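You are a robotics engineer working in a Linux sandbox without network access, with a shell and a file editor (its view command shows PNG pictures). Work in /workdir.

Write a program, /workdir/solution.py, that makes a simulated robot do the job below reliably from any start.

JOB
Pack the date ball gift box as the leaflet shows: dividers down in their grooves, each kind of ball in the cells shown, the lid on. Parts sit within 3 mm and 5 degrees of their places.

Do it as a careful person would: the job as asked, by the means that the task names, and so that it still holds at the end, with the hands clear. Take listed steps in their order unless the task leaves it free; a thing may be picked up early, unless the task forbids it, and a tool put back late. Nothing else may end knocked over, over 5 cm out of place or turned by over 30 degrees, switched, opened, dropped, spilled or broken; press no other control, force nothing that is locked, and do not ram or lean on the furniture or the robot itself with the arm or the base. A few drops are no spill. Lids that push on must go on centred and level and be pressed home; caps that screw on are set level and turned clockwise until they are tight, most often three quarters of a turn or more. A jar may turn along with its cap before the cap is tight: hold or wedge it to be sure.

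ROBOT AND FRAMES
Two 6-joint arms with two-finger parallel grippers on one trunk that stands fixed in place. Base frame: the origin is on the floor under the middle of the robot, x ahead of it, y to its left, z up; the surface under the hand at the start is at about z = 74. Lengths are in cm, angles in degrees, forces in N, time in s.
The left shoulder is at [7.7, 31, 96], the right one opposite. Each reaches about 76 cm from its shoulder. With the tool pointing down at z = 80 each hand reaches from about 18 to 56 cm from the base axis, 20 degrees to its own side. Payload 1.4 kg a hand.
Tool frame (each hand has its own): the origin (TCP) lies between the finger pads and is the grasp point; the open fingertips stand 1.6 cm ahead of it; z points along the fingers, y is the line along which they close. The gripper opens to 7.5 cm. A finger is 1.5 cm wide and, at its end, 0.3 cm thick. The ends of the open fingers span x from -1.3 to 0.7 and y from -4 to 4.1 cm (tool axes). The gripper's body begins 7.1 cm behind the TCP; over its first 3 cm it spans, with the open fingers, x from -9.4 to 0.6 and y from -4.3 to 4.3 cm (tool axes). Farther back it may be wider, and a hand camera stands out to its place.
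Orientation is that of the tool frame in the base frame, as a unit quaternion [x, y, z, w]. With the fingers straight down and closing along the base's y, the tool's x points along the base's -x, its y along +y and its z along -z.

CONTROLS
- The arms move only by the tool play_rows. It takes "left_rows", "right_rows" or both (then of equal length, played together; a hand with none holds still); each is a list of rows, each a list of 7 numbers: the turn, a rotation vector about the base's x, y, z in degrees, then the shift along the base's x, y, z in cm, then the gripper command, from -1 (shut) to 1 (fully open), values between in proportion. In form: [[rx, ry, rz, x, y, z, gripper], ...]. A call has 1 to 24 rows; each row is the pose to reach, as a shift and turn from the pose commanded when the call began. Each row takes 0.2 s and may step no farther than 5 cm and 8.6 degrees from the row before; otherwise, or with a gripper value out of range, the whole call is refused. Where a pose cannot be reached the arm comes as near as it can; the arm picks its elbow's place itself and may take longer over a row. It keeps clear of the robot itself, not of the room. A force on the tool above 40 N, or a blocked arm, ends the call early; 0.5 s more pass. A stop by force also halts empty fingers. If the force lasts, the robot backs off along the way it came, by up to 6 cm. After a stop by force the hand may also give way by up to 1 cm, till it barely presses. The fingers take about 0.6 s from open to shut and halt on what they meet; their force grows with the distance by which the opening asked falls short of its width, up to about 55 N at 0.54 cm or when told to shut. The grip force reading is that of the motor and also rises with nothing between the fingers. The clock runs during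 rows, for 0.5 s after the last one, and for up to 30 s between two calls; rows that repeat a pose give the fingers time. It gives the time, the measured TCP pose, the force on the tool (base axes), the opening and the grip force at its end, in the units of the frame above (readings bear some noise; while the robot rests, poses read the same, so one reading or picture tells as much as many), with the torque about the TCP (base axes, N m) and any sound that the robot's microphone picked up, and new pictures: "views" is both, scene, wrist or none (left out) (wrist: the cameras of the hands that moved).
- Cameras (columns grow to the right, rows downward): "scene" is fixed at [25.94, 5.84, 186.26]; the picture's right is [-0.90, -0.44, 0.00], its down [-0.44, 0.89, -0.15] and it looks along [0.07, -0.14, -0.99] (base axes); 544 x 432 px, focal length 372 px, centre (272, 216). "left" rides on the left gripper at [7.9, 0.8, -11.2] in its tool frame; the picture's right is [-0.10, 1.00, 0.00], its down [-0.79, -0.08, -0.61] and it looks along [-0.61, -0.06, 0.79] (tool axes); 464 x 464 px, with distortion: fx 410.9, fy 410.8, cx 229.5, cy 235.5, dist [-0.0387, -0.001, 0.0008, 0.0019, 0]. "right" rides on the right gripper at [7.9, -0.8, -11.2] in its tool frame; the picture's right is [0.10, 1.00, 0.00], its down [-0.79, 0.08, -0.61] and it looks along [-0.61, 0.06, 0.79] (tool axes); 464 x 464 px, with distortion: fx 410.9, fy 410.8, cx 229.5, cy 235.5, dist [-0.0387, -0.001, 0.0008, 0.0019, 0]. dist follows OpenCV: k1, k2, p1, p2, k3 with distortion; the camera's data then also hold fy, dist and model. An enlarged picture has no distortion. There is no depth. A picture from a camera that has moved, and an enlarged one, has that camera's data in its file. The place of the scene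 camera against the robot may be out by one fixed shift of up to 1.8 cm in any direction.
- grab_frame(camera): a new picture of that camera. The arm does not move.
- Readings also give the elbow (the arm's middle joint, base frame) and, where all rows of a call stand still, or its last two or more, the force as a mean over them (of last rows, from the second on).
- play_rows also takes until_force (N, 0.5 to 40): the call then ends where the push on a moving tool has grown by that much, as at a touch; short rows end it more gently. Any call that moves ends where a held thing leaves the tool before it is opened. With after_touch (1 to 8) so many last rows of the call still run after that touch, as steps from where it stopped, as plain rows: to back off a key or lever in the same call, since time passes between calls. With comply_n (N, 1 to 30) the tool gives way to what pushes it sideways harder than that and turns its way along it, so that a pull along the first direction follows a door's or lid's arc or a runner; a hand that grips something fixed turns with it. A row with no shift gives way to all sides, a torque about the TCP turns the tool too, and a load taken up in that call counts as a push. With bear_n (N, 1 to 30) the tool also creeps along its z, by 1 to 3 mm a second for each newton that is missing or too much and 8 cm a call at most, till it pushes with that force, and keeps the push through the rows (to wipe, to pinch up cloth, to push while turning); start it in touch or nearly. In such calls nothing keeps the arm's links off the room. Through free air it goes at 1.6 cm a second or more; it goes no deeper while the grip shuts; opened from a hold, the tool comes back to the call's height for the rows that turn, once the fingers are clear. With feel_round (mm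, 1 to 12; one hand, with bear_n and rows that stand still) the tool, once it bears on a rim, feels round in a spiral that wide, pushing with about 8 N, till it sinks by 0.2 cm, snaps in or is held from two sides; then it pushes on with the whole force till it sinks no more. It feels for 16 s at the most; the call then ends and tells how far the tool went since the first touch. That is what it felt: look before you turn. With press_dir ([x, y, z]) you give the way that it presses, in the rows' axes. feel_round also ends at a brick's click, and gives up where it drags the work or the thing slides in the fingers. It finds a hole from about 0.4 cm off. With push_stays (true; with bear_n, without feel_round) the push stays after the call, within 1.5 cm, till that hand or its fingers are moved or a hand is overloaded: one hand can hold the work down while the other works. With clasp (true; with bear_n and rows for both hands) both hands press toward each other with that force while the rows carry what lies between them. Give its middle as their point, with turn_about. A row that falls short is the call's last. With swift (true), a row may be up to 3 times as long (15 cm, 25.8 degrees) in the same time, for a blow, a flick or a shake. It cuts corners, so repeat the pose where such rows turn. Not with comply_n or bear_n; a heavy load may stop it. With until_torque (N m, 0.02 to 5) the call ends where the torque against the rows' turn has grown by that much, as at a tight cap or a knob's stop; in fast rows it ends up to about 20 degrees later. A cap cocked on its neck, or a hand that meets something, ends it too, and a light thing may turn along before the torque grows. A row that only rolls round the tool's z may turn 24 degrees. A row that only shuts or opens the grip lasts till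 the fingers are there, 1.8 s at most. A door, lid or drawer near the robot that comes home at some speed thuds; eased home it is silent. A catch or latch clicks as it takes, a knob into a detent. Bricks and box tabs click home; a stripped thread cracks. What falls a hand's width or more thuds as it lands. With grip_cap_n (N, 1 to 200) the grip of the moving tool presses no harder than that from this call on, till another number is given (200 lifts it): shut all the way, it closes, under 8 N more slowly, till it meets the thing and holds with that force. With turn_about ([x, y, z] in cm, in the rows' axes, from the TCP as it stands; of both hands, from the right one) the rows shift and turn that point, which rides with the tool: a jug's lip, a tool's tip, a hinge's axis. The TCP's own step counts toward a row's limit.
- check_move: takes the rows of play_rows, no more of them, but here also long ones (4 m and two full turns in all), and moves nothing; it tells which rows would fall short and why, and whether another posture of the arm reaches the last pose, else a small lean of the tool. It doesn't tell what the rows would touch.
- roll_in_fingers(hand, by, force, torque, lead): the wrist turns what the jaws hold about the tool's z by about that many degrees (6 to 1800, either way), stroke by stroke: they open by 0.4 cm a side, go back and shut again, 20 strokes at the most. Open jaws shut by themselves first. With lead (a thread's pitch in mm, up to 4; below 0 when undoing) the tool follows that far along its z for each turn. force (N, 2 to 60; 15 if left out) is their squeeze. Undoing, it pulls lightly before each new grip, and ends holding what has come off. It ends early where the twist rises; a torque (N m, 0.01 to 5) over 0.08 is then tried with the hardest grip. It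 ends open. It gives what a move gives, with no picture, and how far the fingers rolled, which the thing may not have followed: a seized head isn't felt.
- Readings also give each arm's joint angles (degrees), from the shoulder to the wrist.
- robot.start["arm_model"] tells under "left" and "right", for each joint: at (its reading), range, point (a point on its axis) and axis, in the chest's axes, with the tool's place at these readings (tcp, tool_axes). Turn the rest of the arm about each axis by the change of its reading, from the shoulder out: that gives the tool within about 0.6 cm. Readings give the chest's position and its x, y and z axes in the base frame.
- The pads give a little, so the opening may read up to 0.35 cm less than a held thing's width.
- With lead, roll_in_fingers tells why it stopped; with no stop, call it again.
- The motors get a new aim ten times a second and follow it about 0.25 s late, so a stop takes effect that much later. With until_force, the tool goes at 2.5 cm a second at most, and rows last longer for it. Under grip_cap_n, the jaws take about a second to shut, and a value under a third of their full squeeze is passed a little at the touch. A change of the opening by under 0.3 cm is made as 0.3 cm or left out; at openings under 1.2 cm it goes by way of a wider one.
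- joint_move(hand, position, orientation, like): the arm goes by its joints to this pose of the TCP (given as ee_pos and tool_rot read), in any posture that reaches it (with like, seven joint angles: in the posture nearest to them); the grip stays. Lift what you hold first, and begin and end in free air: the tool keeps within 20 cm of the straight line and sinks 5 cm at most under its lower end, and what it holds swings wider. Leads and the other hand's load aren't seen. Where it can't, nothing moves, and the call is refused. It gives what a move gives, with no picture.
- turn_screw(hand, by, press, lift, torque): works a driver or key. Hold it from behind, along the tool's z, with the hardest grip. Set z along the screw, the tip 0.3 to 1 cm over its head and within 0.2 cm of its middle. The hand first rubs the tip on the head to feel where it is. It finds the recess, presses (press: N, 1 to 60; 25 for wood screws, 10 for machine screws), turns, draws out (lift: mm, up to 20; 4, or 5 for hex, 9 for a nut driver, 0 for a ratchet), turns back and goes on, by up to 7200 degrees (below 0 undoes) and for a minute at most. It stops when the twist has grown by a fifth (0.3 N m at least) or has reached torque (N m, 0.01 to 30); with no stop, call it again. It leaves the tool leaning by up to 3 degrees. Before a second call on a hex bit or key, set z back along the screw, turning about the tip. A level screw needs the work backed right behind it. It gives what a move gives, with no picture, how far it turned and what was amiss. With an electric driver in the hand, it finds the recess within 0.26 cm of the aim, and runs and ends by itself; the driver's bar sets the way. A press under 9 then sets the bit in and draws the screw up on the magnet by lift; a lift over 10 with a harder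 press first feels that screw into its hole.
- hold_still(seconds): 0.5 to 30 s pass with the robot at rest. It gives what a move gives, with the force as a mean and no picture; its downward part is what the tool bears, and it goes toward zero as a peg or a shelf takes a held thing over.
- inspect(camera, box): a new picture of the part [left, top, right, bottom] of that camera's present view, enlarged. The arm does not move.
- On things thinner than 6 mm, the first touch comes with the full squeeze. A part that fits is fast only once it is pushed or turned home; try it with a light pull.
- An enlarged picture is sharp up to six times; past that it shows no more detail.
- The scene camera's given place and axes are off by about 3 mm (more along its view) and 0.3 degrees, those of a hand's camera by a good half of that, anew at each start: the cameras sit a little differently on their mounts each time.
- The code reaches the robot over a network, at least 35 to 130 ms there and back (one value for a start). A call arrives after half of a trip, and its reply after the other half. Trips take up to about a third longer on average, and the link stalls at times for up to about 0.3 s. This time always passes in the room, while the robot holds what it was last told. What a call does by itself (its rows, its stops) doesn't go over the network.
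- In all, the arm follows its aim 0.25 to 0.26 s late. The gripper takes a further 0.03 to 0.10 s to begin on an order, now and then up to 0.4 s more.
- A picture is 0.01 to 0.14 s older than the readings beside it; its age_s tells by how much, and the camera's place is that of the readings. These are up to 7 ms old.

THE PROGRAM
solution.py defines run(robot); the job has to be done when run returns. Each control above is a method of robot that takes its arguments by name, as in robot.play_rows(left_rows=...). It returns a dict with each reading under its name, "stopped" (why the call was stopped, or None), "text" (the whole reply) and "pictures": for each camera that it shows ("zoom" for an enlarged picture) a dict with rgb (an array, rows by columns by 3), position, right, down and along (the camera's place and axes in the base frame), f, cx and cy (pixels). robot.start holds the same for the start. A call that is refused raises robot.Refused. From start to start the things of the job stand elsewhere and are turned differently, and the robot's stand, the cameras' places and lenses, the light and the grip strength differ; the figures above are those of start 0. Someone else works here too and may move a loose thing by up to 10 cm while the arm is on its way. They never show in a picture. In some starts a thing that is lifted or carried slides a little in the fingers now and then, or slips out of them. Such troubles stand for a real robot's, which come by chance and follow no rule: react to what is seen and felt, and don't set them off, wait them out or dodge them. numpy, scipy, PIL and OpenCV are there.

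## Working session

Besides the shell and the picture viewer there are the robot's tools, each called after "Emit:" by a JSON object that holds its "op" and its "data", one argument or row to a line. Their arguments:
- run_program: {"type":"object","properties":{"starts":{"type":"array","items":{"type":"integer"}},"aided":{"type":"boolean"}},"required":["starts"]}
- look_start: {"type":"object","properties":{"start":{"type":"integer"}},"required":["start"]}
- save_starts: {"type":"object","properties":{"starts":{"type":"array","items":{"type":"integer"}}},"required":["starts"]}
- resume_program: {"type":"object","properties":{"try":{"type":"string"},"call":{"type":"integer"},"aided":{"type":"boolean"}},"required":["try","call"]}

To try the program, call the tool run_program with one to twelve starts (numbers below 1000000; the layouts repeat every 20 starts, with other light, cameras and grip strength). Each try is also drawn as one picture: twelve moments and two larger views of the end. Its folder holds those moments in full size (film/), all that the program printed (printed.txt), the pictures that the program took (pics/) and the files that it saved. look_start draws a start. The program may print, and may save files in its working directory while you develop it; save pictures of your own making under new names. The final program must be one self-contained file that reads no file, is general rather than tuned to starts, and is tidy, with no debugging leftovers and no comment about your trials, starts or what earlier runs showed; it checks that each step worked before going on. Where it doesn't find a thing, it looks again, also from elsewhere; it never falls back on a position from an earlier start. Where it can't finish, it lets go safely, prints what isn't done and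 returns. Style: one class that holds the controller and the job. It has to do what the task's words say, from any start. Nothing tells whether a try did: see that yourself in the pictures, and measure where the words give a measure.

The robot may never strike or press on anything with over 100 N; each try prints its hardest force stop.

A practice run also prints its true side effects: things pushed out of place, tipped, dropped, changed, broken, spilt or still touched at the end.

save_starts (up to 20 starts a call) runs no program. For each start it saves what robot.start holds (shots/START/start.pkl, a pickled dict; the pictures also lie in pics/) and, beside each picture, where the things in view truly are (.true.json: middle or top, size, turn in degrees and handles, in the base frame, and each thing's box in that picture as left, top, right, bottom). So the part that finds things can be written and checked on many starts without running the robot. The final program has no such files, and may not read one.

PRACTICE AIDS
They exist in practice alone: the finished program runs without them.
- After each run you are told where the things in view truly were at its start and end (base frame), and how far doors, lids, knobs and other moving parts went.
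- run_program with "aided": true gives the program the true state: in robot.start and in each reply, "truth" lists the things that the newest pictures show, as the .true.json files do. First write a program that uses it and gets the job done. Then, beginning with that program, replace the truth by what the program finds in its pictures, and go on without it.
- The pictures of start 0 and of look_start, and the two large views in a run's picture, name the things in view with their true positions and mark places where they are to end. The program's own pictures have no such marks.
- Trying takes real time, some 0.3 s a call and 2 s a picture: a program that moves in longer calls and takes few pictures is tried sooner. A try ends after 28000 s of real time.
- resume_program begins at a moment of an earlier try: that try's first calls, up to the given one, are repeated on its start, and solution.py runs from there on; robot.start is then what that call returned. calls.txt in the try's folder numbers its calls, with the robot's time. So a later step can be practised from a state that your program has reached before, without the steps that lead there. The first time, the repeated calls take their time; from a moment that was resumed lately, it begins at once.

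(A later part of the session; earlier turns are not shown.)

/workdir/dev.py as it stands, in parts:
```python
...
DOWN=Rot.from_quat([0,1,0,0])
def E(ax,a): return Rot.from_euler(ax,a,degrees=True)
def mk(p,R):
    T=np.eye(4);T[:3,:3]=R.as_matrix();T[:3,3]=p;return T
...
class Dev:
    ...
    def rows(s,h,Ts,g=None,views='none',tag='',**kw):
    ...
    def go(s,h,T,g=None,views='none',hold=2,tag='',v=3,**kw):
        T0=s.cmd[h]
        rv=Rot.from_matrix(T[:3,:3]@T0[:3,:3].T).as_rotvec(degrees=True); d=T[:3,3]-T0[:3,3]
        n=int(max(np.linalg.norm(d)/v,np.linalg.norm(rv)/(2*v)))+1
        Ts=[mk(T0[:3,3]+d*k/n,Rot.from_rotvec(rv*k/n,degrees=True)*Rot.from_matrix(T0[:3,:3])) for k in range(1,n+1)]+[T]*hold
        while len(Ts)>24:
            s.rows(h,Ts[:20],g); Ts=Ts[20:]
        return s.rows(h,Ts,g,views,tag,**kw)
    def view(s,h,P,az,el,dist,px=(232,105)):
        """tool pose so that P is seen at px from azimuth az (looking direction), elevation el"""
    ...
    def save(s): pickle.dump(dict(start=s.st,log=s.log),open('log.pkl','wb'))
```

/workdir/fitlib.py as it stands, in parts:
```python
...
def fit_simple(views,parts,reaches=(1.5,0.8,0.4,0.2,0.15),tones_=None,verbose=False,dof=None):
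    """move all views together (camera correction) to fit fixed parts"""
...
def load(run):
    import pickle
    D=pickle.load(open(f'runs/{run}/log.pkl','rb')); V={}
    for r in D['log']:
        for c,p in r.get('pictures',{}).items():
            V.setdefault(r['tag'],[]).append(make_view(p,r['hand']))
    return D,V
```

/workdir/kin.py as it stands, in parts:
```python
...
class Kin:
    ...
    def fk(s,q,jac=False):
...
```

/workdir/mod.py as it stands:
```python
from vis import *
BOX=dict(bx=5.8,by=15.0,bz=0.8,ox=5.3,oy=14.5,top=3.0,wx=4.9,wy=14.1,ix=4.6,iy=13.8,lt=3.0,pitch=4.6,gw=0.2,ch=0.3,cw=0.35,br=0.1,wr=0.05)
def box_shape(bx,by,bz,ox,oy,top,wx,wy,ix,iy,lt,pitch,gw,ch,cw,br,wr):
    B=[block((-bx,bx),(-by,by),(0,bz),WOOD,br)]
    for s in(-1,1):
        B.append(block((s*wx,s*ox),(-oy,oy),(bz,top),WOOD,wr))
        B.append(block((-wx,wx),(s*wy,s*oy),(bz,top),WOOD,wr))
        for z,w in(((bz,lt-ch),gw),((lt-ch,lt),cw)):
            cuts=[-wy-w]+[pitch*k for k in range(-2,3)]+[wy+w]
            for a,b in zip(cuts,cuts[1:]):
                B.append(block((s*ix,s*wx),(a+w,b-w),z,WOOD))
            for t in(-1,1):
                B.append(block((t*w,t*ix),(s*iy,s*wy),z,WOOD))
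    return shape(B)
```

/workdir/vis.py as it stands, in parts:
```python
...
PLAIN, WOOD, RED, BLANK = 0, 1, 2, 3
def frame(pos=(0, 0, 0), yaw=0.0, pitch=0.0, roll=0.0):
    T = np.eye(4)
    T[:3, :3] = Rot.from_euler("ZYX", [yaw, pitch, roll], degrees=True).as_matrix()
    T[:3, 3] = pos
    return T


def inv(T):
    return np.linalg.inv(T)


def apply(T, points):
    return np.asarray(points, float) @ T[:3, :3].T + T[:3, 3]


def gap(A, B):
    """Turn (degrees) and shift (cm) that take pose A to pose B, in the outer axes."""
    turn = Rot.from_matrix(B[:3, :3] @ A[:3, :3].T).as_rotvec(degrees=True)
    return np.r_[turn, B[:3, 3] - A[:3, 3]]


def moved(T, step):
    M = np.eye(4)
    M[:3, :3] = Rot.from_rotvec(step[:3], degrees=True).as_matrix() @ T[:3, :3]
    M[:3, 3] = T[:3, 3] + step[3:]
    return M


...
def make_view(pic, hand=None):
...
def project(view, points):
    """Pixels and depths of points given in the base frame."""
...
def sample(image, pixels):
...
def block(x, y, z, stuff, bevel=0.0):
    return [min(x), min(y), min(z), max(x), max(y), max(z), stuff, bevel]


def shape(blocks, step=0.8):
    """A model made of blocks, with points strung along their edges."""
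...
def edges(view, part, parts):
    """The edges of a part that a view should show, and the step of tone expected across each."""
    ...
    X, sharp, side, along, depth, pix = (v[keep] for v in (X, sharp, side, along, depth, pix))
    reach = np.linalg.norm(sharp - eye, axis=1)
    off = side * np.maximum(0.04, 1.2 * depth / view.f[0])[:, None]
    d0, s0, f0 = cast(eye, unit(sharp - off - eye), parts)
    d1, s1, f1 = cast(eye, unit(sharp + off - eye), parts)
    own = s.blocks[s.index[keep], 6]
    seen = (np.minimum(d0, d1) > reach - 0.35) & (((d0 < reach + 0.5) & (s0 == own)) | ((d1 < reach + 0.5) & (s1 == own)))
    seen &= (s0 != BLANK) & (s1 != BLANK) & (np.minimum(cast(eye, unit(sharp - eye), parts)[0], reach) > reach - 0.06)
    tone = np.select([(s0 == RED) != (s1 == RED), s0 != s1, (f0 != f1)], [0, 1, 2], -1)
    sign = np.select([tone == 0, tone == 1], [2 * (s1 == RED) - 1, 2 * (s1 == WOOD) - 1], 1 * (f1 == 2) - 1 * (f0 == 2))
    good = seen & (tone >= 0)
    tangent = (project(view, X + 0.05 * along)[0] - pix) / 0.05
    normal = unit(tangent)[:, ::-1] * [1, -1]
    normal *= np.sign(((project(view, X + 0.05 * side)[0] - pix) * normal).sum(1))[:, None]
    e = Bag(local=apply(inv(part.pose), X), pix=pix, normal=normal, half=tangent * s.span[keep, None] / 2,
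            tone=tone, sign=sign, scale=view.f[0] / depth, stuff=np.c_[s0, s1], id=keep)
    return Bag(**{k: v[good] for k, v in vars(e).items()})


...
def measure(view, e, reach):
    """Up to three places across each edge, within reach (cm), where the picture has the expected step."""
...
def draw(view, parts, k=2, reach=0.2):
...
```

View /workdir/v/a.png

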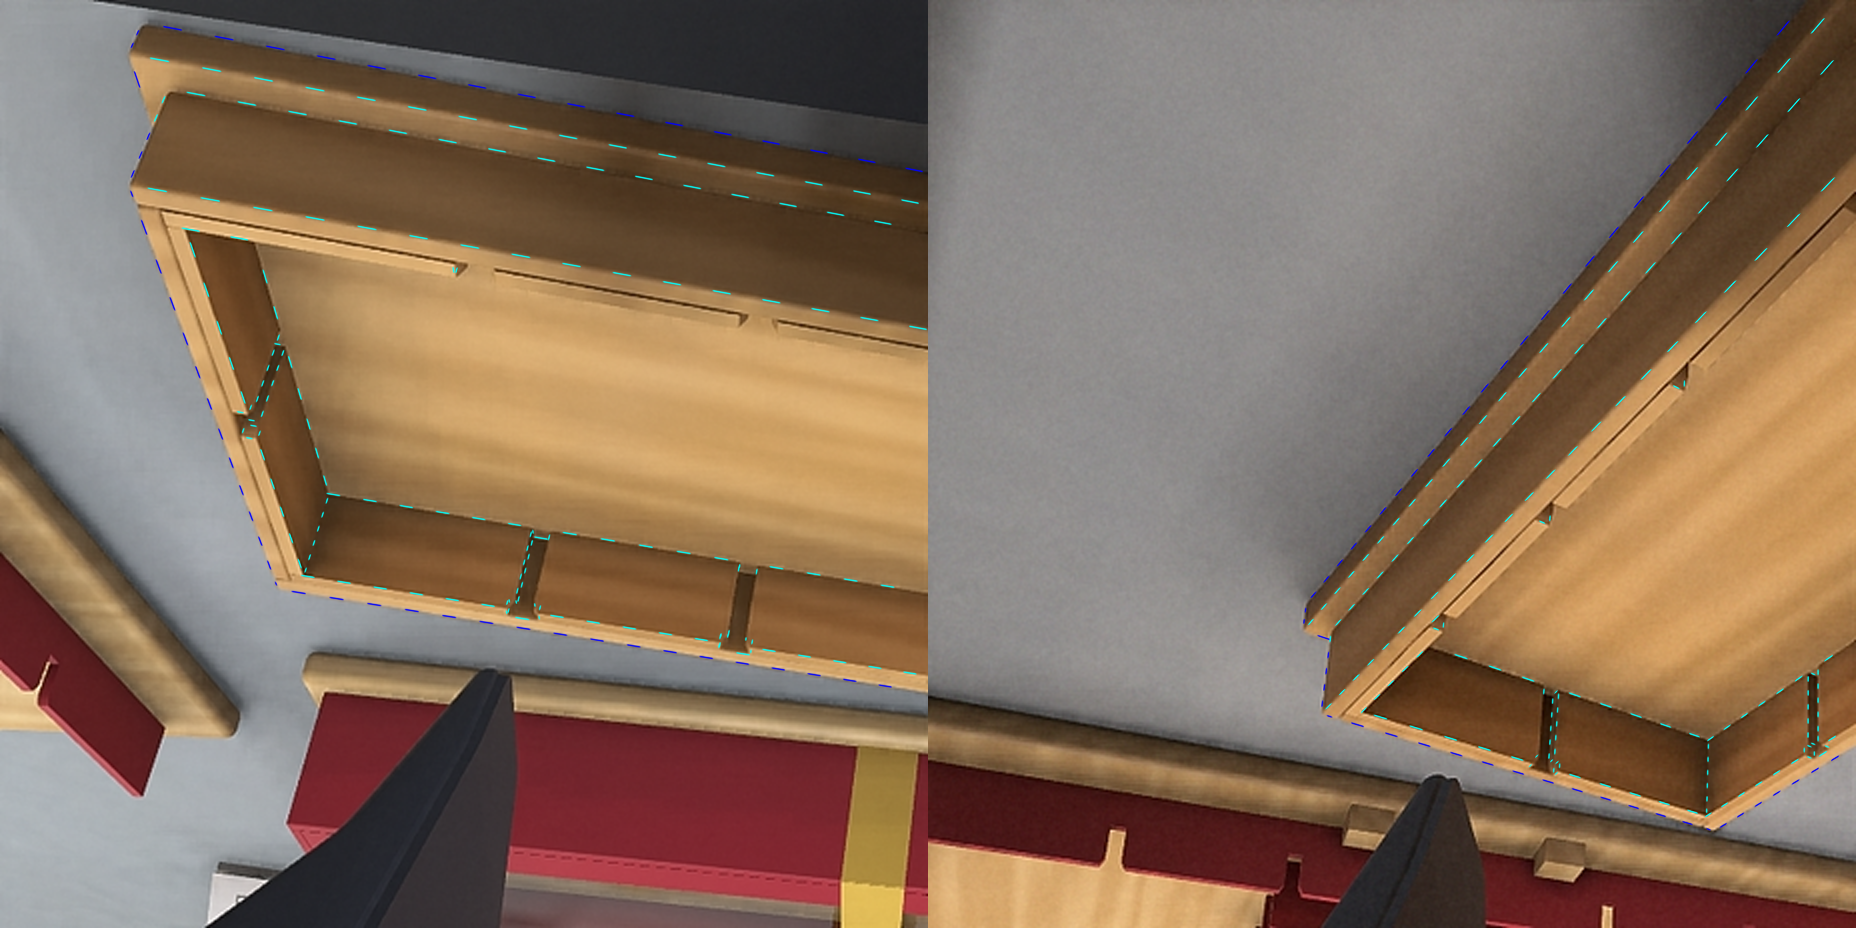

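```bash
cd /workdir; python3 - <<'EOF'
s=open('vis.py').read()
s=s.replace("""    tone = np.select([(s0 == RED) != (s1 == RED), s0 != s1, (f0 != f1)], [0, 1, 2], -1)
    sign = np.select([tone == 0, tone == 1], [2 * (s1 == RED) - 1, 2 * (s1 == WOOD) - 1], 1 * (f1 == 2) - 1 * (f0 == 2))
""","""    recess = (f0 == f1) & (f0 != 2) & (s0 == WOOD) & (np.abs(d0 - d1) > 0.22)
    tone = np.select([(s0 == RED) != (s1 == RED), s0 != s1, (f0 != f1) | recess], [0, 1, 2], -1)
    sign = np.select([tone == 0, tone == 1, recess], [2 * (s1 == RED) - 1, 2 * (s1 == WOOD) - 1, np.sign(d0 - d1)],
                     1 * (f1 == 2) - 1 * (f0 == 2))
""")
open('vis.py','w').write(s)
EOF
cat >> fitlib.py <<'EOF'
def calib(groups,fn,P,free,pose,reach=0.2,rounds=3,prior=0.3):
    P=dict(P)
    for rd in range(rounds):
        part=Bag(shape=fn(**P),pose=pose)
        dP=[]
        for k in free:
            Q=dict(P);Q[k]+=1e-4; s2=fn(**Q)
            if len(s2.points)!=len(part.shape.points): Q[k]-=2e-4; dP.append((part.shape.points-fn(**Q).points)/1e-4)
            else: dP.append((s2.points-part.shape.points)/1e-4)
        dP=np.array(dP)
        n=len(free)+6*len(groups);H=np.eye(n)*1e-3;g=np.zeros(n);H[:len(free),:len(free)]+=np.eye(len(free))/prior**2;ss=[]
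        for gi,vs in enumerate(groups):
            for v in vs:
                e=edges(v,part,[part])
                if len(e.pix)==0: continue
                m=measure(v,e,reach);X=apply(pose,e.local);pix=e.pix
                r=np.where(np.isnan(m),1e3,m); r=r[np.arange(len(r)),np.abs(r).argmin(1)]
                G=np.stack([((project(v,X+0.01*a)[0]-pix)*e.normal).sum(1)/0.01 for a in np.eye(3)],1)
                J=np.zeros((len(r),n)); J[:,len(free)+6*gi:len(free)+6*gi+6]=np.c_[np.radians(1)*np.cross(X-pose[:3,3],G),G]
                J[:,:len(free)]=np.einsum('kij,ij->ik',dP[:,e.id]@pose[:3,:3].T,G)
                c=np.maximum(reach*e.scale,1.0)
                w=np.clip(1-(r/c)**2,0,1)**2/(0.3**2+(0.015*e.scale)**2)
                H+=J.T@(J*w[:,None]);g+=J.T@(w*r);ss+=list((r/e.scale)[w>0])
        d=np.linalg.solve(H,g);sd=np.sqrt(np.diag(np.linalg.inv(H)))
        for i,k in enumerate(free): P[k]+=d[i]
        for gi,vs in enumerate(groups):
            x=d[len(free)+6*gi:][:6];o=pose[:3,3]
            M=frame(o+x[3:])@moved(np.eye(4),np.r_[x[:3],0,0,0])@frame(-o)
            for v in vs: v.pose=inv(M)@v.pose
    print(len(ss),np.std(ss).round(4),' '.join(f'{k}={P[k]:.3f}({sd[i]:.3f})' for i,k in enumerate(free)))
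    return P
def load4():
    import pickle
    L=pickle.load(open('runs/004_start3/log.pkl','rb'))
    z=[make_view(r['pictures']['zoom']) for r in L if 'zoom' in r.get('pictures',{})]
    return [z[8*k:8*k+8] for k in range(6)]
EOF
cat >> mod.py <<'EOF'
LID=dict(ox=5.8,oy=15.0,z0=0.6,top=4.6,t=0.3,fx=4.2,fy=13.4,ft=0.3,rb=0.8,bx=6.4,by=15.6,br=0.2,r=0.03)
def lid_shape(ox,oy,z0,top,t,fx,fy,ft,rb,bx,by,br,r):
    B=[block((-bx,bx),(-by,by),(0,z0),WOOD,br)]
    for s in(-1,1):
        B.append(block((s*(ox-t),s*ox),(-oy,oy),(z0,top),RED,r))
        B.append(block((t-ox,ox-t),(s*(oy-t),s*oy),(z0,top),RED,r))
        B.append(block((s*fx,s*(ox-t)),(t-oy,oy-t),(top-ft,top),RED))
        B.append(block((-fx,fx),(s*fy,s*(oy-t)),(top-ft,top),RED))
        B.append(block((s*ox,s*(ox+0.03)),(-rb,rb),(z0,top),WOOD))
    B.append(block((-ox-.03,ox+.03),(-rb,rb),(top,top+0.03),WOOD))
    B.append(block((-1.2,1.2),(-1.2,1.2),(top,top+2.2),BLANK))
    return shape(B)
RACK=dict(bx=14.5,y0=1.5,y1=-17.0,bz=1.2,br=0.2,rx=2.6,rw=0.5,rz=2.0,ry0=1.5,ry1=-17.0,p=3.07,g=0.22,sw=0.2,sd=1.1,cw=0.35,ch=0.25,th=0.15,L=14.0,S=4.8,h=2.2,pitch=4.6,y5=0.)
def rack_shape(bx,y0,y1,bz,br,rx,rw,rz,ry0,ry1,p,g,sw,sd,cw,ch,th,L,S,h,pitch,y5):
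    B=[block((-bx,bx),(y0,y1),(0,bz),WOOD,br)]
    cuts=[ry0+g]+[-p*k for k in range(6)]+[ry1-g]
    for s in(-1,1):
        for a,b in zip(cuts,cuts[1:]): B.append(block((s*rx-rw,s*rx+rw),(a-g,b+g),(bz,rz),WOOD))
    B.append(block((-L,L),(-th,th),(bz,bz+h-sd),RED))
    for z,w in(((bz+h-sd,bz+h-ch),sw),((bz+h-ch,bz+h),cw)):
        cuts=[-L-w]+[pitch*k for k in range(-2,3)]+[L+w]
        for a,b in zip(cuts,cuts[1:]): B.append(block((a+w,b-w),(-th,th),z,RED))
    for k in range(1,6):
        y=(-p*k-th,-p*k+th)
        B.append(block((-S,S),y,(bz+sd,bz+h),RED))
        for s in(-1,1):
            B.append(block((s*sw,s*S),y,(bz+ch,bz+sd),RED));B.append(block((s*cw,s*S),y,(bz,bz+ch),RED))
    return shape(B)
EOF
cat > an2.py <<'EOF'
from fitlib import *
np.set_printoptions(precision=2,suppress=True,linewidth=170)
D,V=load('005_start1'); Z=load4()
def regauge(vs,A,B):
    for v in vs: v.pose=B@inv(A)@v.pose
pose=frame([32.6,-3.3,74],-3)
box=Bag(shape=box_shape(**BOX),pose=pose)
G=[V[t][1:] for t in ['box1','box2','box3','box4']]+[Z[1][:4]]
regauge(G[-1],frame([43.1,-8.7,74],-3),pose)
for vs in G: print(fit_simple(vs,[box],(3,2,1.5,0.8,0.4,0.3,0.2,0.15)))
P=calib(G,box_shape,BOX,'bx bz ox oy wx wy ix iy top pitch gw cw'.split(),pose,0.12,5)
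pose=frame([33.5,-26.8,74],10)
rack=Bag(shape=rack_shape(**RACK),pose=pose)
G=[V[t][1:] for t in ['rack1','rack2']]+[Z[4],Z[5]]
for g in G[2:]: regauge(g,frame([40.8,-32.7,74],8),pose)
for vs in G: print(fit_simple(vs,[rack],(1.5,1.5,1.5,0.8,0.4,0.3,0.2,0.15)))
P=calib(G,rack_shape,RACK,'bx y0 y1 p'.split(),pose,1.0,5)
P=calib(G,rack_shape,P,'bx y0 y1 rx rw rz ry0 ry1 p'.split(),pose,0.4,5)
P=calib(G,rack_shape,P,'bx y0 y1 bz rx rw rz ry0 ry1 p g sw sd cw th S h pitch'.split(),pose,0.12,5)
rack=Bag(shape=rack_shape(**P),pose=pose)
ims=[draw(G[0][2],[rack],2)]
pose=frame([47.6,-3.3,74],0)
lid=Bag(shape=lid_shape(**LID),pose=pose)
vs=V['lid1'][1:]
print(fit_simple(vs,[lid],(3,3,2,1.5,0.8,0.4,0.3,0.2,0.15)),gap(vs[0].given,vs[0].pose))
ims.append(draw(V['lid1'][1],[lid],2))
cv2.imwrite('v/a.png',np.hstack(ims)[...,::-1])
EOF
time python3 an2.py
```

```text
(np.int64(629), 804, np.float64(0.016266381622042914))
(np.int64(611), 770, np.float64(0.017478158087095495))
(np.int64(567), 724, np.float64(0.012690382475104716))
(np.int64(604), 689, np.float64(0.013739720452646514))
(np.int64(138), 295, np.float64(0.01242380505836447))
2803 0.0256 bx=5.837(0.005) bz=0.778(0.002) ox=5.309(0.004) oy=14.553(0.010) wx=4.915(0.005) wy=14.145(0.013) ix=4.610(0.004) iy=13.866(0.010) top=2.978(0.002) pitch=4.623(0.003) gw=0.209(0.001) cw=0.303(0.002)
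(np.int64(683), 1155, np.float64(0.015874181181129255))
(np.int64(712), 1139, np.float64(0.018267993149516985))
(np.int64(376), 610, np.float64(0.014265052871945372))
(np.int64(313), 402, np.float64(0.013049505704576192))
2898 0.1303 bx=14.741(0.003) y0=1.669(0.002) y1=-16.946(0.005) p=3.065(0.001)
2958 0.0628 bx=14.819(0.003) y0=1.705(0.002) y1=-17.079(0.007) rx=2.794(0.001) rw=0.611(0.001) rz=1.825(0.002) ry0=1.531(0.004) ry1=-17.017(0.008) p=3.092(0.001)
2712 0.0233 bx=14.852(0.006) y0=1.632(0.003) y1=-17.125(0.010) bz=1.081(0.006) rx=2.789(0.002) rw=0.615(0.002) rz=1.780(0.006) ry0=1.497(0.004) ry1=-17.010(0.011) p=3.091(0.002) g=0.319(0.003) sw=0.205(0.002) sd=1.160(0.006) cw=0.300(0.002) th=0.141(0.001) S=4.809(0.002) h=2.256(0.003) pitch=4.593(0.002)
(np.int64(502), 674, np.float64(0.023393852752008597)) [-0.71  0.84 -2.07 -2.14  1.69  0.04]
real	0m9.845s
user	0m9.515s
sys	0m0.596s
```

View /workdir/v/a.png

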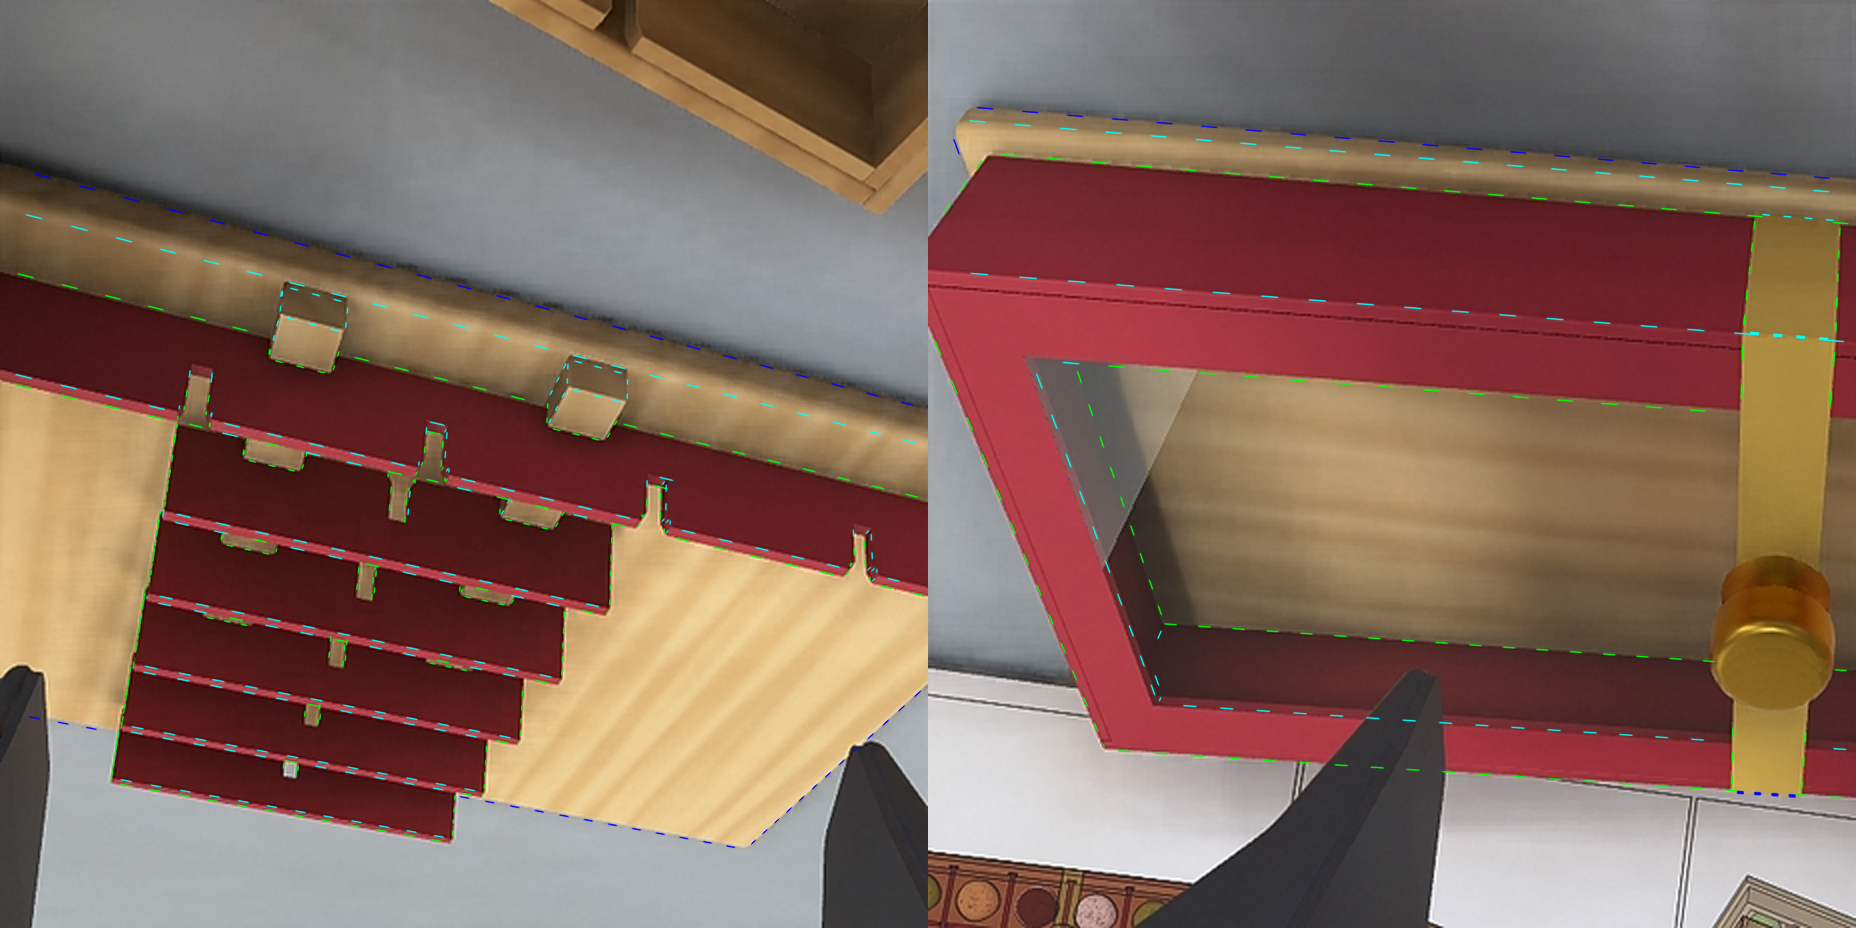

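```bash
cd /workdir; cat > an2.py <<'EOF'
from fitlib import *
np.set_printoptions(precision=2,suppress=True,linewidth=170)
D,V=load('005_start1'); Z=load4()
pose=frame([45.5,-1.6,74],-2)
lid=Bag(shape=lid_shape(**LID),pose=pose)
G=[V[t][1:] for t in ['lid1','lid2','lid3','lid4']]
for vs in G: print(fit_simple(vs,[lid],(3,3,2,2,1.5,0.8,0.4,0.3,0.2,0.15)),gap(vs[0].given,vs[0].pose))
P=calib(G,lid_shape,LID,'ox z0 top fx fy rb bx by'.split(),pose,0.4,5)
P=calib(G,lid_shape,P,'ox z0 top t ft fx fy rb bx by'.split(),pose,0.15,5)
lid=Bag(shape=lid_shape(**P),pose=pose)
# knob profile: project side view on the plane x=0
v=G[2][2]
ys,zs=np.meshgrid(np.arange(-2.5,2.5,0.01),np.arange(8.5,3.5,-0.01))
X=apply(pose,np.stack([ys*0,ys,zs],-1))
im=sample(v.rgb,project(v,X)[0]).astype(np.uint8)
for z in np.arange(4,8.5,0.5): cv2.line(im,(0,int((8.5-z)*100)),(60,int((8.5-z)*100)),(0,0,255));cv2.putText(im,str(z),(0,int((8.5-z)*100)),0,0.4,(0,0,0))
for y in np.arange(-2,2.1,0.5): cv2.line(im,(int((y+2.5)*100),0),(int((y+2.5)*100),30),(0,0,255))
print('cam in lid',apply(inv(pose),v.pose[:3,3]))
def ring(im,v,z,r,k=2):
    a=np.linspace(0,6.283,40);p=project(v,apply(pose,np.c_[r*np.cos(a),r*np.sin(a),a*0+z]))[0]
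    for q in p: cv2.circle(im,tuple((((q+.5)*k-.5)*16).astype(int)),12,(0,0,255),-1,cv2.LINE_AA,4)
ims=[im]
for v in (G[2][2],G[0][2],G[3][2]):
    d=draw(v,[lid],2)
    t=P['top']
    ring(d,v,t,1.0);ring(d,v,t+1.1,1.1);ring(d,v,t+1.9,1.1)
    c=project(v,apply(pose,[0,0,t+1]))[0]*2
    ims.append(cv2.getRectSubPix(d,(400,500),tuple(c)))
cv2.imwrite('v/a.png',np.hstack(ims)[...,::-1])
# scale check against box
box=Bag(shape=box_shape(**BOX),pose=frame([32.6,-3.3,74],-3))
for tag in('box1','box2','box3','box4'):
    vs=V[tag][1:]; fit_simple(vs,[box],(3,2,1.5,0.8,0.4,0.3,0.2,0.15)); A=vs[0].pose.copy()
    print(fit_simple(vs,[lid],(2,1.5,0.8,0.4,0.3,0.2,0.15))); print(tag,gap(pose,A@inv(vs[0].pose)@pose))
EOF
time python3 an2.py
```

```text
(np.int64(502), 674, np.float64(0.023390328959696827)) [-0.7   0.85 -4.07 -4.21  4.14  0.04]
(np.int64(480), 648, np.float64(0.02871539809565352)) [-0.82  0.5  -4.23 -5.93  4.   -0.1 ]
(np.int64(26), 884, np.float64(0.02788635039314734)) [-55.28  38.03  18.53 -16.77  33.23  52.94]
(np.int64(478), 659, np.float64(0.025624482572938385)) [-3.59 -0.75 -0.09 -4.2   3.33 -0.46]
1651 0.0467 ox=5.727(0.003) z0=0.672(0.004) top=4.694(0.005) fx=4.213(0.003) fy=13.509(0.004) rb=0.812(0.002) bx=6.357(0.003) by=15.560(0.008)
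1611 0.0172 ox=5.733(0.003) z0=0.664(0.004) top=4.675(0.005) t=0.294(0.006) ft=0.300(0.019) fx=4.220(0.003) fy=13.504(0.004) rb=0.812(0.002) bx=6.372(0.003) by=15.603(0.010)
cam in lid [-35.01  30.88  69.72]
(np.int64(0), 273, np.float64(nan))
box1 [  6.53 -71.91  -0.97  -7.96   0.64   7.96]
(np.int64(76), 627, np.float64(0.024359614625623884))
box2 [ -5.76  12.4  -11.71  -2.42  -1.71  -0.34]
(np.int64(56), 359, np.float64(0.02649578538819672))
box3 [ 3.71 -5.55  2.38 -4.15 -6.44  3.79]
(np.int64(39), 263, np.float64(0.017871661229973516))
box4 [ 4.97  7.69  4.94 -9.33  7.99  7.44]
numpy/_core/_methods.py:222: RuntimeWarning: Degrees of freedom <= 0 for slice
  ret = _var(a, axis=axis, dtype=dtype, out=out, ddof=ddof,
numpy/_core/_methods.py:180: RuntimeWarning: invalid value encountered in divide
  arrmean = um.true_divide(arrmean, div, out=arrmean,
numpy/_core/_methods.py:214: RuntimeWarning: invalid value encountered in scalar divide
  ret = ret.dtype.type(ret / rcount)

real	0m3.861s
user	0m3.789s
sys	0m0.279s
```

View /workdir/v/a.png

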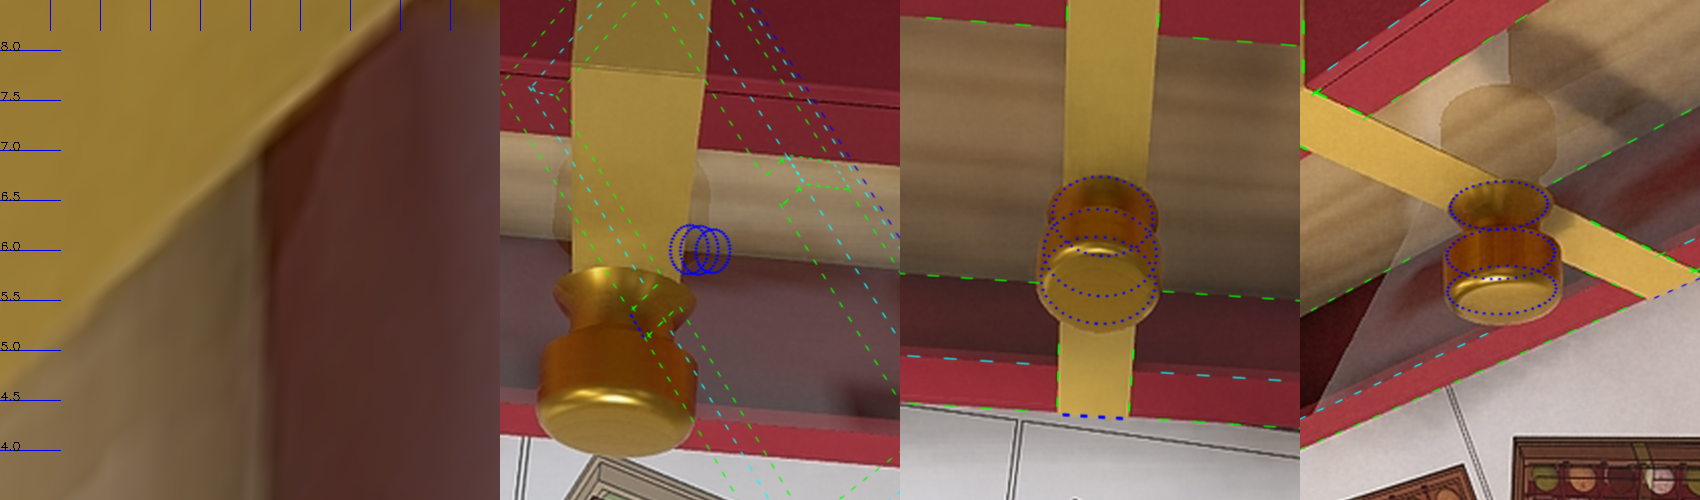

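```bash
cd /workdir; sed -i 's/pose=frame(\[45.5,-1.6,74\],-2)/pose=frame([49.5,-4.0,74],2)/; s/ring(d,v,t+1.9,1.1)/ring(d,v,t+2.1,1.1);ring(d,v,t+2.3,0.9)/; s/(2,1.5,0.8,0.4,0.3,0.2,0.15))); print(tag/(1.5,0.8,0.4,0.3,0.2,0.15))); print(tag/' an2.py; cat >> an2.py <<'EOF'
vs=Z[1]; box.pose=frame([43.1,-8.7,74],-3); fit_simple(vs,[box],(3,2,1.5,0.8,0.4,0.3,0.2,0.15)); A=vs[0].pose.copy()
lid.pose=frame([60,-8.5,74],3)
print(fit_simple(vs,[lid],(3,2,1.5,0.8,0.4,0.3,0.2,0.15))); print(gap(lid.pose,A@inv(vs[0].pose)@lid.pose))
EOF
python3 an2.py 2>&1 | grep -v Warn
```

```text
(np.int64(502), 674, np.float64(0.023392426835674107)) [-0.73  0.83 -0.07 -0.24  0.25  0.04]
(np.int64(479), 648, np.float64(0.028639769485445297)) [-0.84  0.47 -0.23 -0.66  0.1  -0.1 ]
(np.int64(236), 424, np.float64(0.015440455591837838)) [-1.31  0.99 -0.18 -0.18 -0.1  -0.2 ]
(np.int64(478), 659, np.float64(0.025639727101203665)) [-3.57 -0.87  3.91 -1.66 -0.59 -0.45]
1855 0.037 ox=5.729(0.003) z0=0.673(0.004) top=4.698(0.005) fx=4.212(0.003) fy=13.510(0.004) rb=0.811(0.001) bx=6.357(0.003) by=15.562(0.008)
1826 0.0154 ox=5.735(0.003) z0=0.664(0.004) top=4.674(0.005) t=0.295(0.006) ft=0.300(0.019) fx=4.218(0.003) fy=13.504(0.004) rb=0.811(0.001) bx=6.374(0.003) by=15.604(0.010)
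cam in lid [-22.73   0.21  16.64]
(np.int64(197), 245, np.float64(0.015887929539618133))
box1 [ 0.11 -1.63  0.77  0.25 -0.15  0.28]
(np.int64(297), 438, np.float64(0.026693702820789377))
box2 [-0.02  0.39  0.45  0.16 -0.19  0.2 ]
(np.int64(242), 327, np.float64(0.0236786222871633))
box3 [-0.36  0.12  0.29 -0.02 -0.25  0.34]
(np.int64(260), 377, np.float64(0.02128801861077481))
box4 [ 0.24  0.13  1.03  0.02 -0.14  0.31]
(np.int64(238), 300, np.float64(0.009975580002856567))
[-0.76 -0.68 -0.91  0.23 -0.55  1.07]
```

View /workdir/v/a.png

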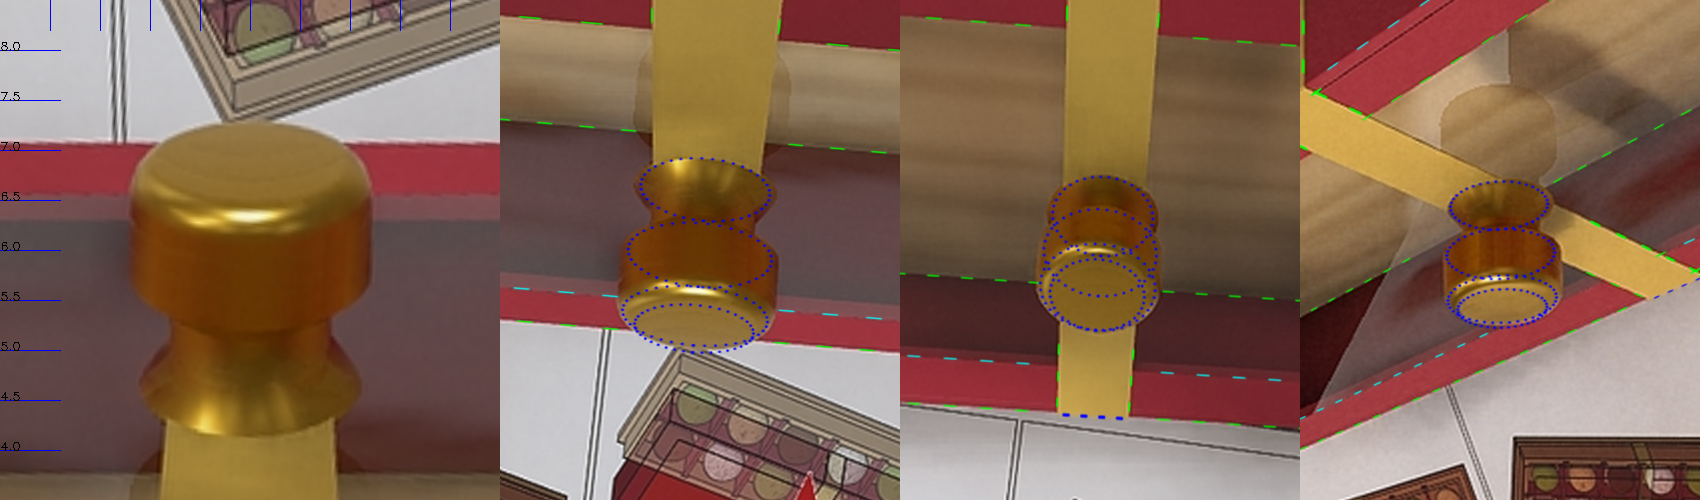

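```bash
cd /workdir; cat > solution.py <<'EOF'
import sys; sys.path.insert(0,'/workdir')
from dev import *
def run(robot):
    D=Dev(robot); st=robot.start
    D.go('right',mk([25,-52,100],DOWN)); D.go('left',mk([25,52,100],DOWN),views='scene',tag='scene')
    T={t['name']:t for t in st['truth']}
    b=np.array(T['wooden gift box']['centre']); d=np.array(T['long divider']['centre'])
    def shot(h,P,az,el,dist,tag):
        Tt,q,e=D.view(h,P,az,el,dist)
        if e>0.01 or Tt[2,3]<84: print('skip',tag); return
        D.go(h,Tt,views='wrist',tag=tag,hold=3)
    shot('left',b,-55,40,32,'boxL1');shot('left',b,-20,45,36,'boxL2');shot('left',b,-80,55,36,'boxL3')
    shot('left',[42,28,76],0,65,40,'ballL1');shot('left',[38,28,76],-20,55,36,'ballL2')
    D.go('left',mk([25,52,100],DOWN))
    shot('right',d+[0,-7,0],0,60,32,'rack1');shot('right',d+[0,-7,0],-50,50,32,'rack2');shot('right',d+[0,-7,0],60,50,32,'rack3')
    shot('right',b,70,50,34,'box3');shot('right',b,0,40,36,'box2');shot('right',b,0,60,36,'box1')
    h='right';K=D.K[h]
    D.go(h,mk([b[0]-2,b[1]-6,95],E('y',-10)*DOWN))
    r=D.go(h,mk([b[0]-2,b[1]-6,84],E('y',-10)*DOWN),tag='near',views='wrist',hold=3)
    dead=np.array([0.2,0.6,0.4,0.6,0.7,0.4])
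    if st['left_ee_pos'][0]>30:
      for j in range(6):
        for sg in (1,-1):
            q0=D.q[h].copy(); amp=dead[j]
            for k in range(9):
                q=q0.copy(); q[j]+=sg*amp
                r=D.rows(h,[K.fk(q),K.fk(q0)],tag=f'p{j}',views='wrist' if k in(4,8) else 'none'); r['amp']=sg*amp
                amp+=0.1 if j in(0,1,2) else 0.15
    D.save()
EOF
```

```text
(no output)
```

Emit:
{"op": "run_program", "data": {
  "starts": [2,3,7,0],
  "aided": true
}}

```text
start 2: the program ran to its end; ended at 46 s after 16 calls; force stops 0; side effects: none; picture: runs/006_start2/film.png
truly, at the start (base frame, cm): wooden gift box middle [38.0, 0.7, 75.5], turned -94.0 degrees; long divider middle [43.4, -20.3, 76.3], turned -5.0 degrees; short divider middle [43.2, -23.4, 76.3], turned -5.0 degrees; short divider middle [42.9, -26.4, 76.3], turned -5.0 degrees; short divider middle [42.6, -29.5, 76.3], turned -5.0 degrees; short divider middle [42.4, -32.6, 76.3], turned -5.0 degrees; short divider middle [42.1, -35.7, 76.3], turned -5.0 degrees; coconut ball middle [50.5, 31.6, 76.0], turned 30.0 degrees; plain date ball middle [44.1, 44.8, 75.6], turned -95.0 degrees; sesame ball middle [35.6, 44.9, 75.6], turned 163.0 degrees; pistachio ball middle [36.9, 38.8, 76.0], turned -106.0 degrees; coconut ball middle [48.4, 37.2, 76.0], turned 90.0 degrees; plain date ball middle [28.7, 38.2, 76.0], turned 142.0 degrees; sesame ball middle [30.6, 30.4, 76.0], turned 110.0 degrees; pistachio ball middle [37.3, 30.7, 76.0], turned -67.0 degrees; coconut ball middle [43.3, 24.4, 76.0], turned -8.0 degrees
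truly, at the end (base frame, cm): wooden gift box middle [38.0, 0.7, 75.5], turned -94.0 degrees; long divider middle [43.4, -20.3, 76.3], turned -5.0 degrees; short divider middle [43.2, -23.4, 76.3], turned -5.0 degrees; short divider middle [42.9, -26.4, 76.3], turned -5.0 degrees; short divider middle [42.6, -29.5, 76.3], turned -5.0 degrees; short divider middle [42.4, -32.6, 76.3], turned -5.0 degrees; short divider middle [42.1, -35.7, 76.3], turned -5.0 degrees; coconut ball middle [50.5, 31.6, 76.0], turned 30.0 degrees; plain date ball middle [44.1, 44.8, 75.6], turned -95.0 degrees; sesame ball middle [35.6, 44.9, 75.6], turned 163.0 degrees; pistachio ball middle [36.9, 38.8, 76.0], turned -106.0 degrees; coconut ball middle [48.4, 37.2, 76.0], turned 90.0 degrees; plain date ball middle [28.7, 38.2, 76.0], turned 142.0 degrees; sesame ball middle [30.6, 30.4, 76.0], turned 110.0 degrees; pistachio ball middle [37.3, 30.7, 76.0], turned -67.0 degrees; coconut ball middle [43.3, 24.4, 76.0], turned -8.0 degrees

start 3: the program ran to its end; ended at 161 s after 124 calls; force stops 0; side effects: none; picture: runs/006_start3/film.png
truly, at the start (base frame, cm): wooden gift box middle [43.1, -8.7, 75.5], turned -93.0 degrees; long divider middle [40.8, -32.7, 76.3], turned 8.0 degrees; short divider middle [41.2, -35.8, 76.3], turned 8.0 degrees; short divider middle [41.6, -38.8, 76.3], turned 8.0 degrees; short divider middle [42.1, -41.9, 76.3], turned 8.0 degrees; short divider middle [42.5, -45.0, 76.3], turned 8.0 degrees; short divider middle [42.9, -48.1, 76.3], turned 8.0 degrees; coconut ball middle [48.2, 26.3, 76.0], turned 96.0 degrees; plain date ball middle [55.3, 27.5, 76.0], turned 76.0 degrees; sesame ball middle [35.6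, 26.6, 76.0], turned -72.0 degrees; pistachio ball middle [52.2, 14.7, 76.0], turned 150.0 degrees; coconut ball middle [42.1, 34.1, 75.6], turned 12.0 degrees; plain date ball middle [43.2, 27.8, 76.0], turned -93.0 degrees; sesame ball middle [35.6, 20.4, 76.0], turned 110.0 degrees; pistachio ball middle [52.8, 33.9, 75.6], turned -124.0 degrees; coconut ball middle [36.0, 34.3, 75.6], turned 107.0 degrees
truly, at the end (base frame, cm): wooden gift box middle [43.1, -8.7, 75.5], turned -93.0 degrees; long divider middle [40.8, -32.7, 76.3], turned 8.0 degrees; short divider middle [41.2, -35.8, 76.3], turned 8.0 degrees; short divider middle [41.6, -38.8, 76.3], turned 8.0 degrees; short divider middle [42.1, -41.9, 76.3], turned 8.0 degrees; short divider middle [42.5, -45.0, 76.3], turned 8.0 degrees; short divider middle [42.9, -48.1, 76.3], turned 8.0 degrees; coconut ball middle [48.2, 26.3, 76.0], turned 96.0 degrees; plain date ball middle [55.3, 27.5, 76.0], turned 76.0 degrees; sesame ball middle [35.6, 26.6, 76.0], turned -72.0 degrees; pistachio ball middle [52.2, 14.7, 76.0], turned 150.0 degrees; coconut ball middle [42.1, 34.1, 75.6], turned 12.0 degrees; plain date ball middle [43.2, 27.8, 76.0], turned -93.0 degrees; sesame ball middle [35.6, 20.4, 76.0], turned 110.0 degrees; pistachio ball middle [52.8, 33.9, 75.6], turned -124.0 degrees; coconut ball middle [36.0, 34.3, 75.6], turned 107.0 degrees

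start 7: the program ran to its end; ended at 153 s after 124 calls; force stops 0; side effects: none; picture: runs/006_start7/film.png
truly, at the start (base frame, cm): wooden gift box middle [37.7, 1.3, 75.5], turned -86.0 degrees; long divider middle [42.3, -22.6, 76.3], turned 10.0 degrees; short divider middle [42.8, -25.6, 76.3], turned 10.0 degrees; short divider middle [43.4, -28.7, 76.3], turned 10.0 degrees; short divider middle [43.9, -31.7, 76.3], turned 10.0 degrees; short divider middle [44.4, -34.8, 76.3], turned 10.0 degrees; short divider middle [45.0, -37.8, 76.3], turned 10.0 degrees; coconut ball middle [52.2, 44.9, 75.6], turned 164.0 degrees; plain date ball middle [52.0, 36.6, 76.0], turned -164.0 degrees; sesame ball middle [30.6, 36.6, 76.0], turned -72.0 degrees; pistachio ball middle [28.6, 44.3, 75.6], turned 144.0 degrees; coconut ball middle [37.4, 35.2, 76.0], turned 139.0 degrees; plain date ball middle [48.9, 30.2, 76.0], turned 88.0 degrees; pistachio ball middle [30.9, 29.5, 76.0], turned -156.0 degrees; coconut ball middle [43.3, 24.4, 76.0], turned -8.0 degrees; plain date ball middle [49.3, 24.2, 76.0], turned -83.0 degrees
truly, at the end (base frame, cm): wooden gift box middle [37.7, 1.3, 75.5], turned -86.0 degrees; long divider middle [42.3, -22.6, 76.3], turned 10.0 degrees; short divider middle [42.8, -25.6, 76.3], turned 10.0 degrees; short divider middle [43.4, -28.7, 76.3], turned 10.0 degrees; short divider middle [43.9, -31.7, 76.3], turned 10.0 degrees; short divider middle [44.4, -34.8, 76.3], turned 10.0 degrees; short divider middle [45.0, -37.8, 76.3], turned 10.0 degrees; coconut ball middle [52.2, 44.9, 75.6], turned 164.0 degrees; plain date ball middle [52.0, 36.6, 76.0], turned -164.0 degrees; sesame ball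 middle [30.6, 36.6, 76.0], turned -72.0 degrees; pistachio ball middle [28.6, 44.3, 75.6], turned 144.0 degrees; coconut ball middle [37.4, 35.2, 76.0], turned 139.0 degrees; plain date ball middle [48.9, 30.2, 76.0], turned 88.0 degrees; sesame ball middle [38.1, 43.1, 75.6], turned -72.0 degrees; pistachio ball middle [30.9, 29.5, 76.0], turned -156.0 degrees; coconut ball middle [43.3, 24.4, 76.0], turned -8.0 degrees

start 0: the program ran to its end; ended at 43 s after 15 calls; force stops 0; side effects: none; picture: runs/006_start0/film.png
truly, at the start (base frame, cm): wooden gift box middle [42.3, -14.3, 75.5], turned -84.0 degrees; long divider middle [42.2, -37.5, 76.3], turned -4.0 degrees; short divider middle [42.0, -40.6, 76.3], turned -4.0 degrees; short divider middle [41.7, -43.7, 76.3], turned -4.0 degrees; short divider middle [41.5, -46.8, 76.3], turned -4.0 degrees; short divider middle [41.3, -49.9, 76.3], turned -4.0 degrees; short divider middle [41.0, -53.0, 76.3], turned -4.0 degrees; coconut ball middle [54.0, 23.8, 76.0], turned -134.0 degrees; plain date ball middle [57.1, 18.1, 76.0], turned 174.0 degrees; sesame ball middle [35.6, 21.6, 76.0], turned -72.0 degrees; pistachio ball middle [42.1, 21.1, 76.0], turned -6.0 degrees; coconut ball middle [54.9, 29.7, 75.6], turned 33.0 degrees; plain date ball middle [40.9, 29.7, 75.6], turned 136.0 degrees; sesame ball middle [35.6, 15.4, 76.0], turned 110.0 degrees; pistachio ball middle [42.3, 15.7, 76.0], turned -67.0 degrees; coconut ball middle [42.5, 10.2, 76.0], turned -76.0 degrees
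truly, at the end (base frame, cm): wooden gift box middle [42.3, -14.3, 75.5], turned -84.0 degrees; long divider middle [42.2, -37.5, 76.3], turned -4.0 degrees; short divider middle [42.0, -40.6, 76.3], turned -4.0 degrees; short divider middle [41.7, -43.7, 76.3], turned -4.0 degrees; short divider middle [41.5, -46.8, 76.3], turned -4.0 degrees; short divider middle [41.3, -49.9, 76.3], turned -4.0 degrees; short divider middle [41.0, -53.0, 76.3], turned -4.0 degrees; coconut ball middle [54.0, 23.8, 76.0], turned -134.0 degrees; plain date ball middle [57.1, 18.1, 76.0], turned 174.0 degrees; sesame ball middle [35.6, 21.6, 76.0], turned -72.0 degrees; pistachio ball middle [42.1, 21.1, 76.0], turned -6.0 degrees; coconut ball middle [54.9, 29.7, 75.6], turned 33.0 degrees; plain date ball middle [40.9, 29.7, 75.6], turned 136.0 degrees; sesame ball middle [35.6, 15.4, 76.0], turned 110.0 degrees; pistachio ball middle [42.3, 15.7, 76.0], turned -67.0 degrees; coconut ball middle [42.5, 10.2, 76.0], turned -76.0 degrees
skip boxL3
```

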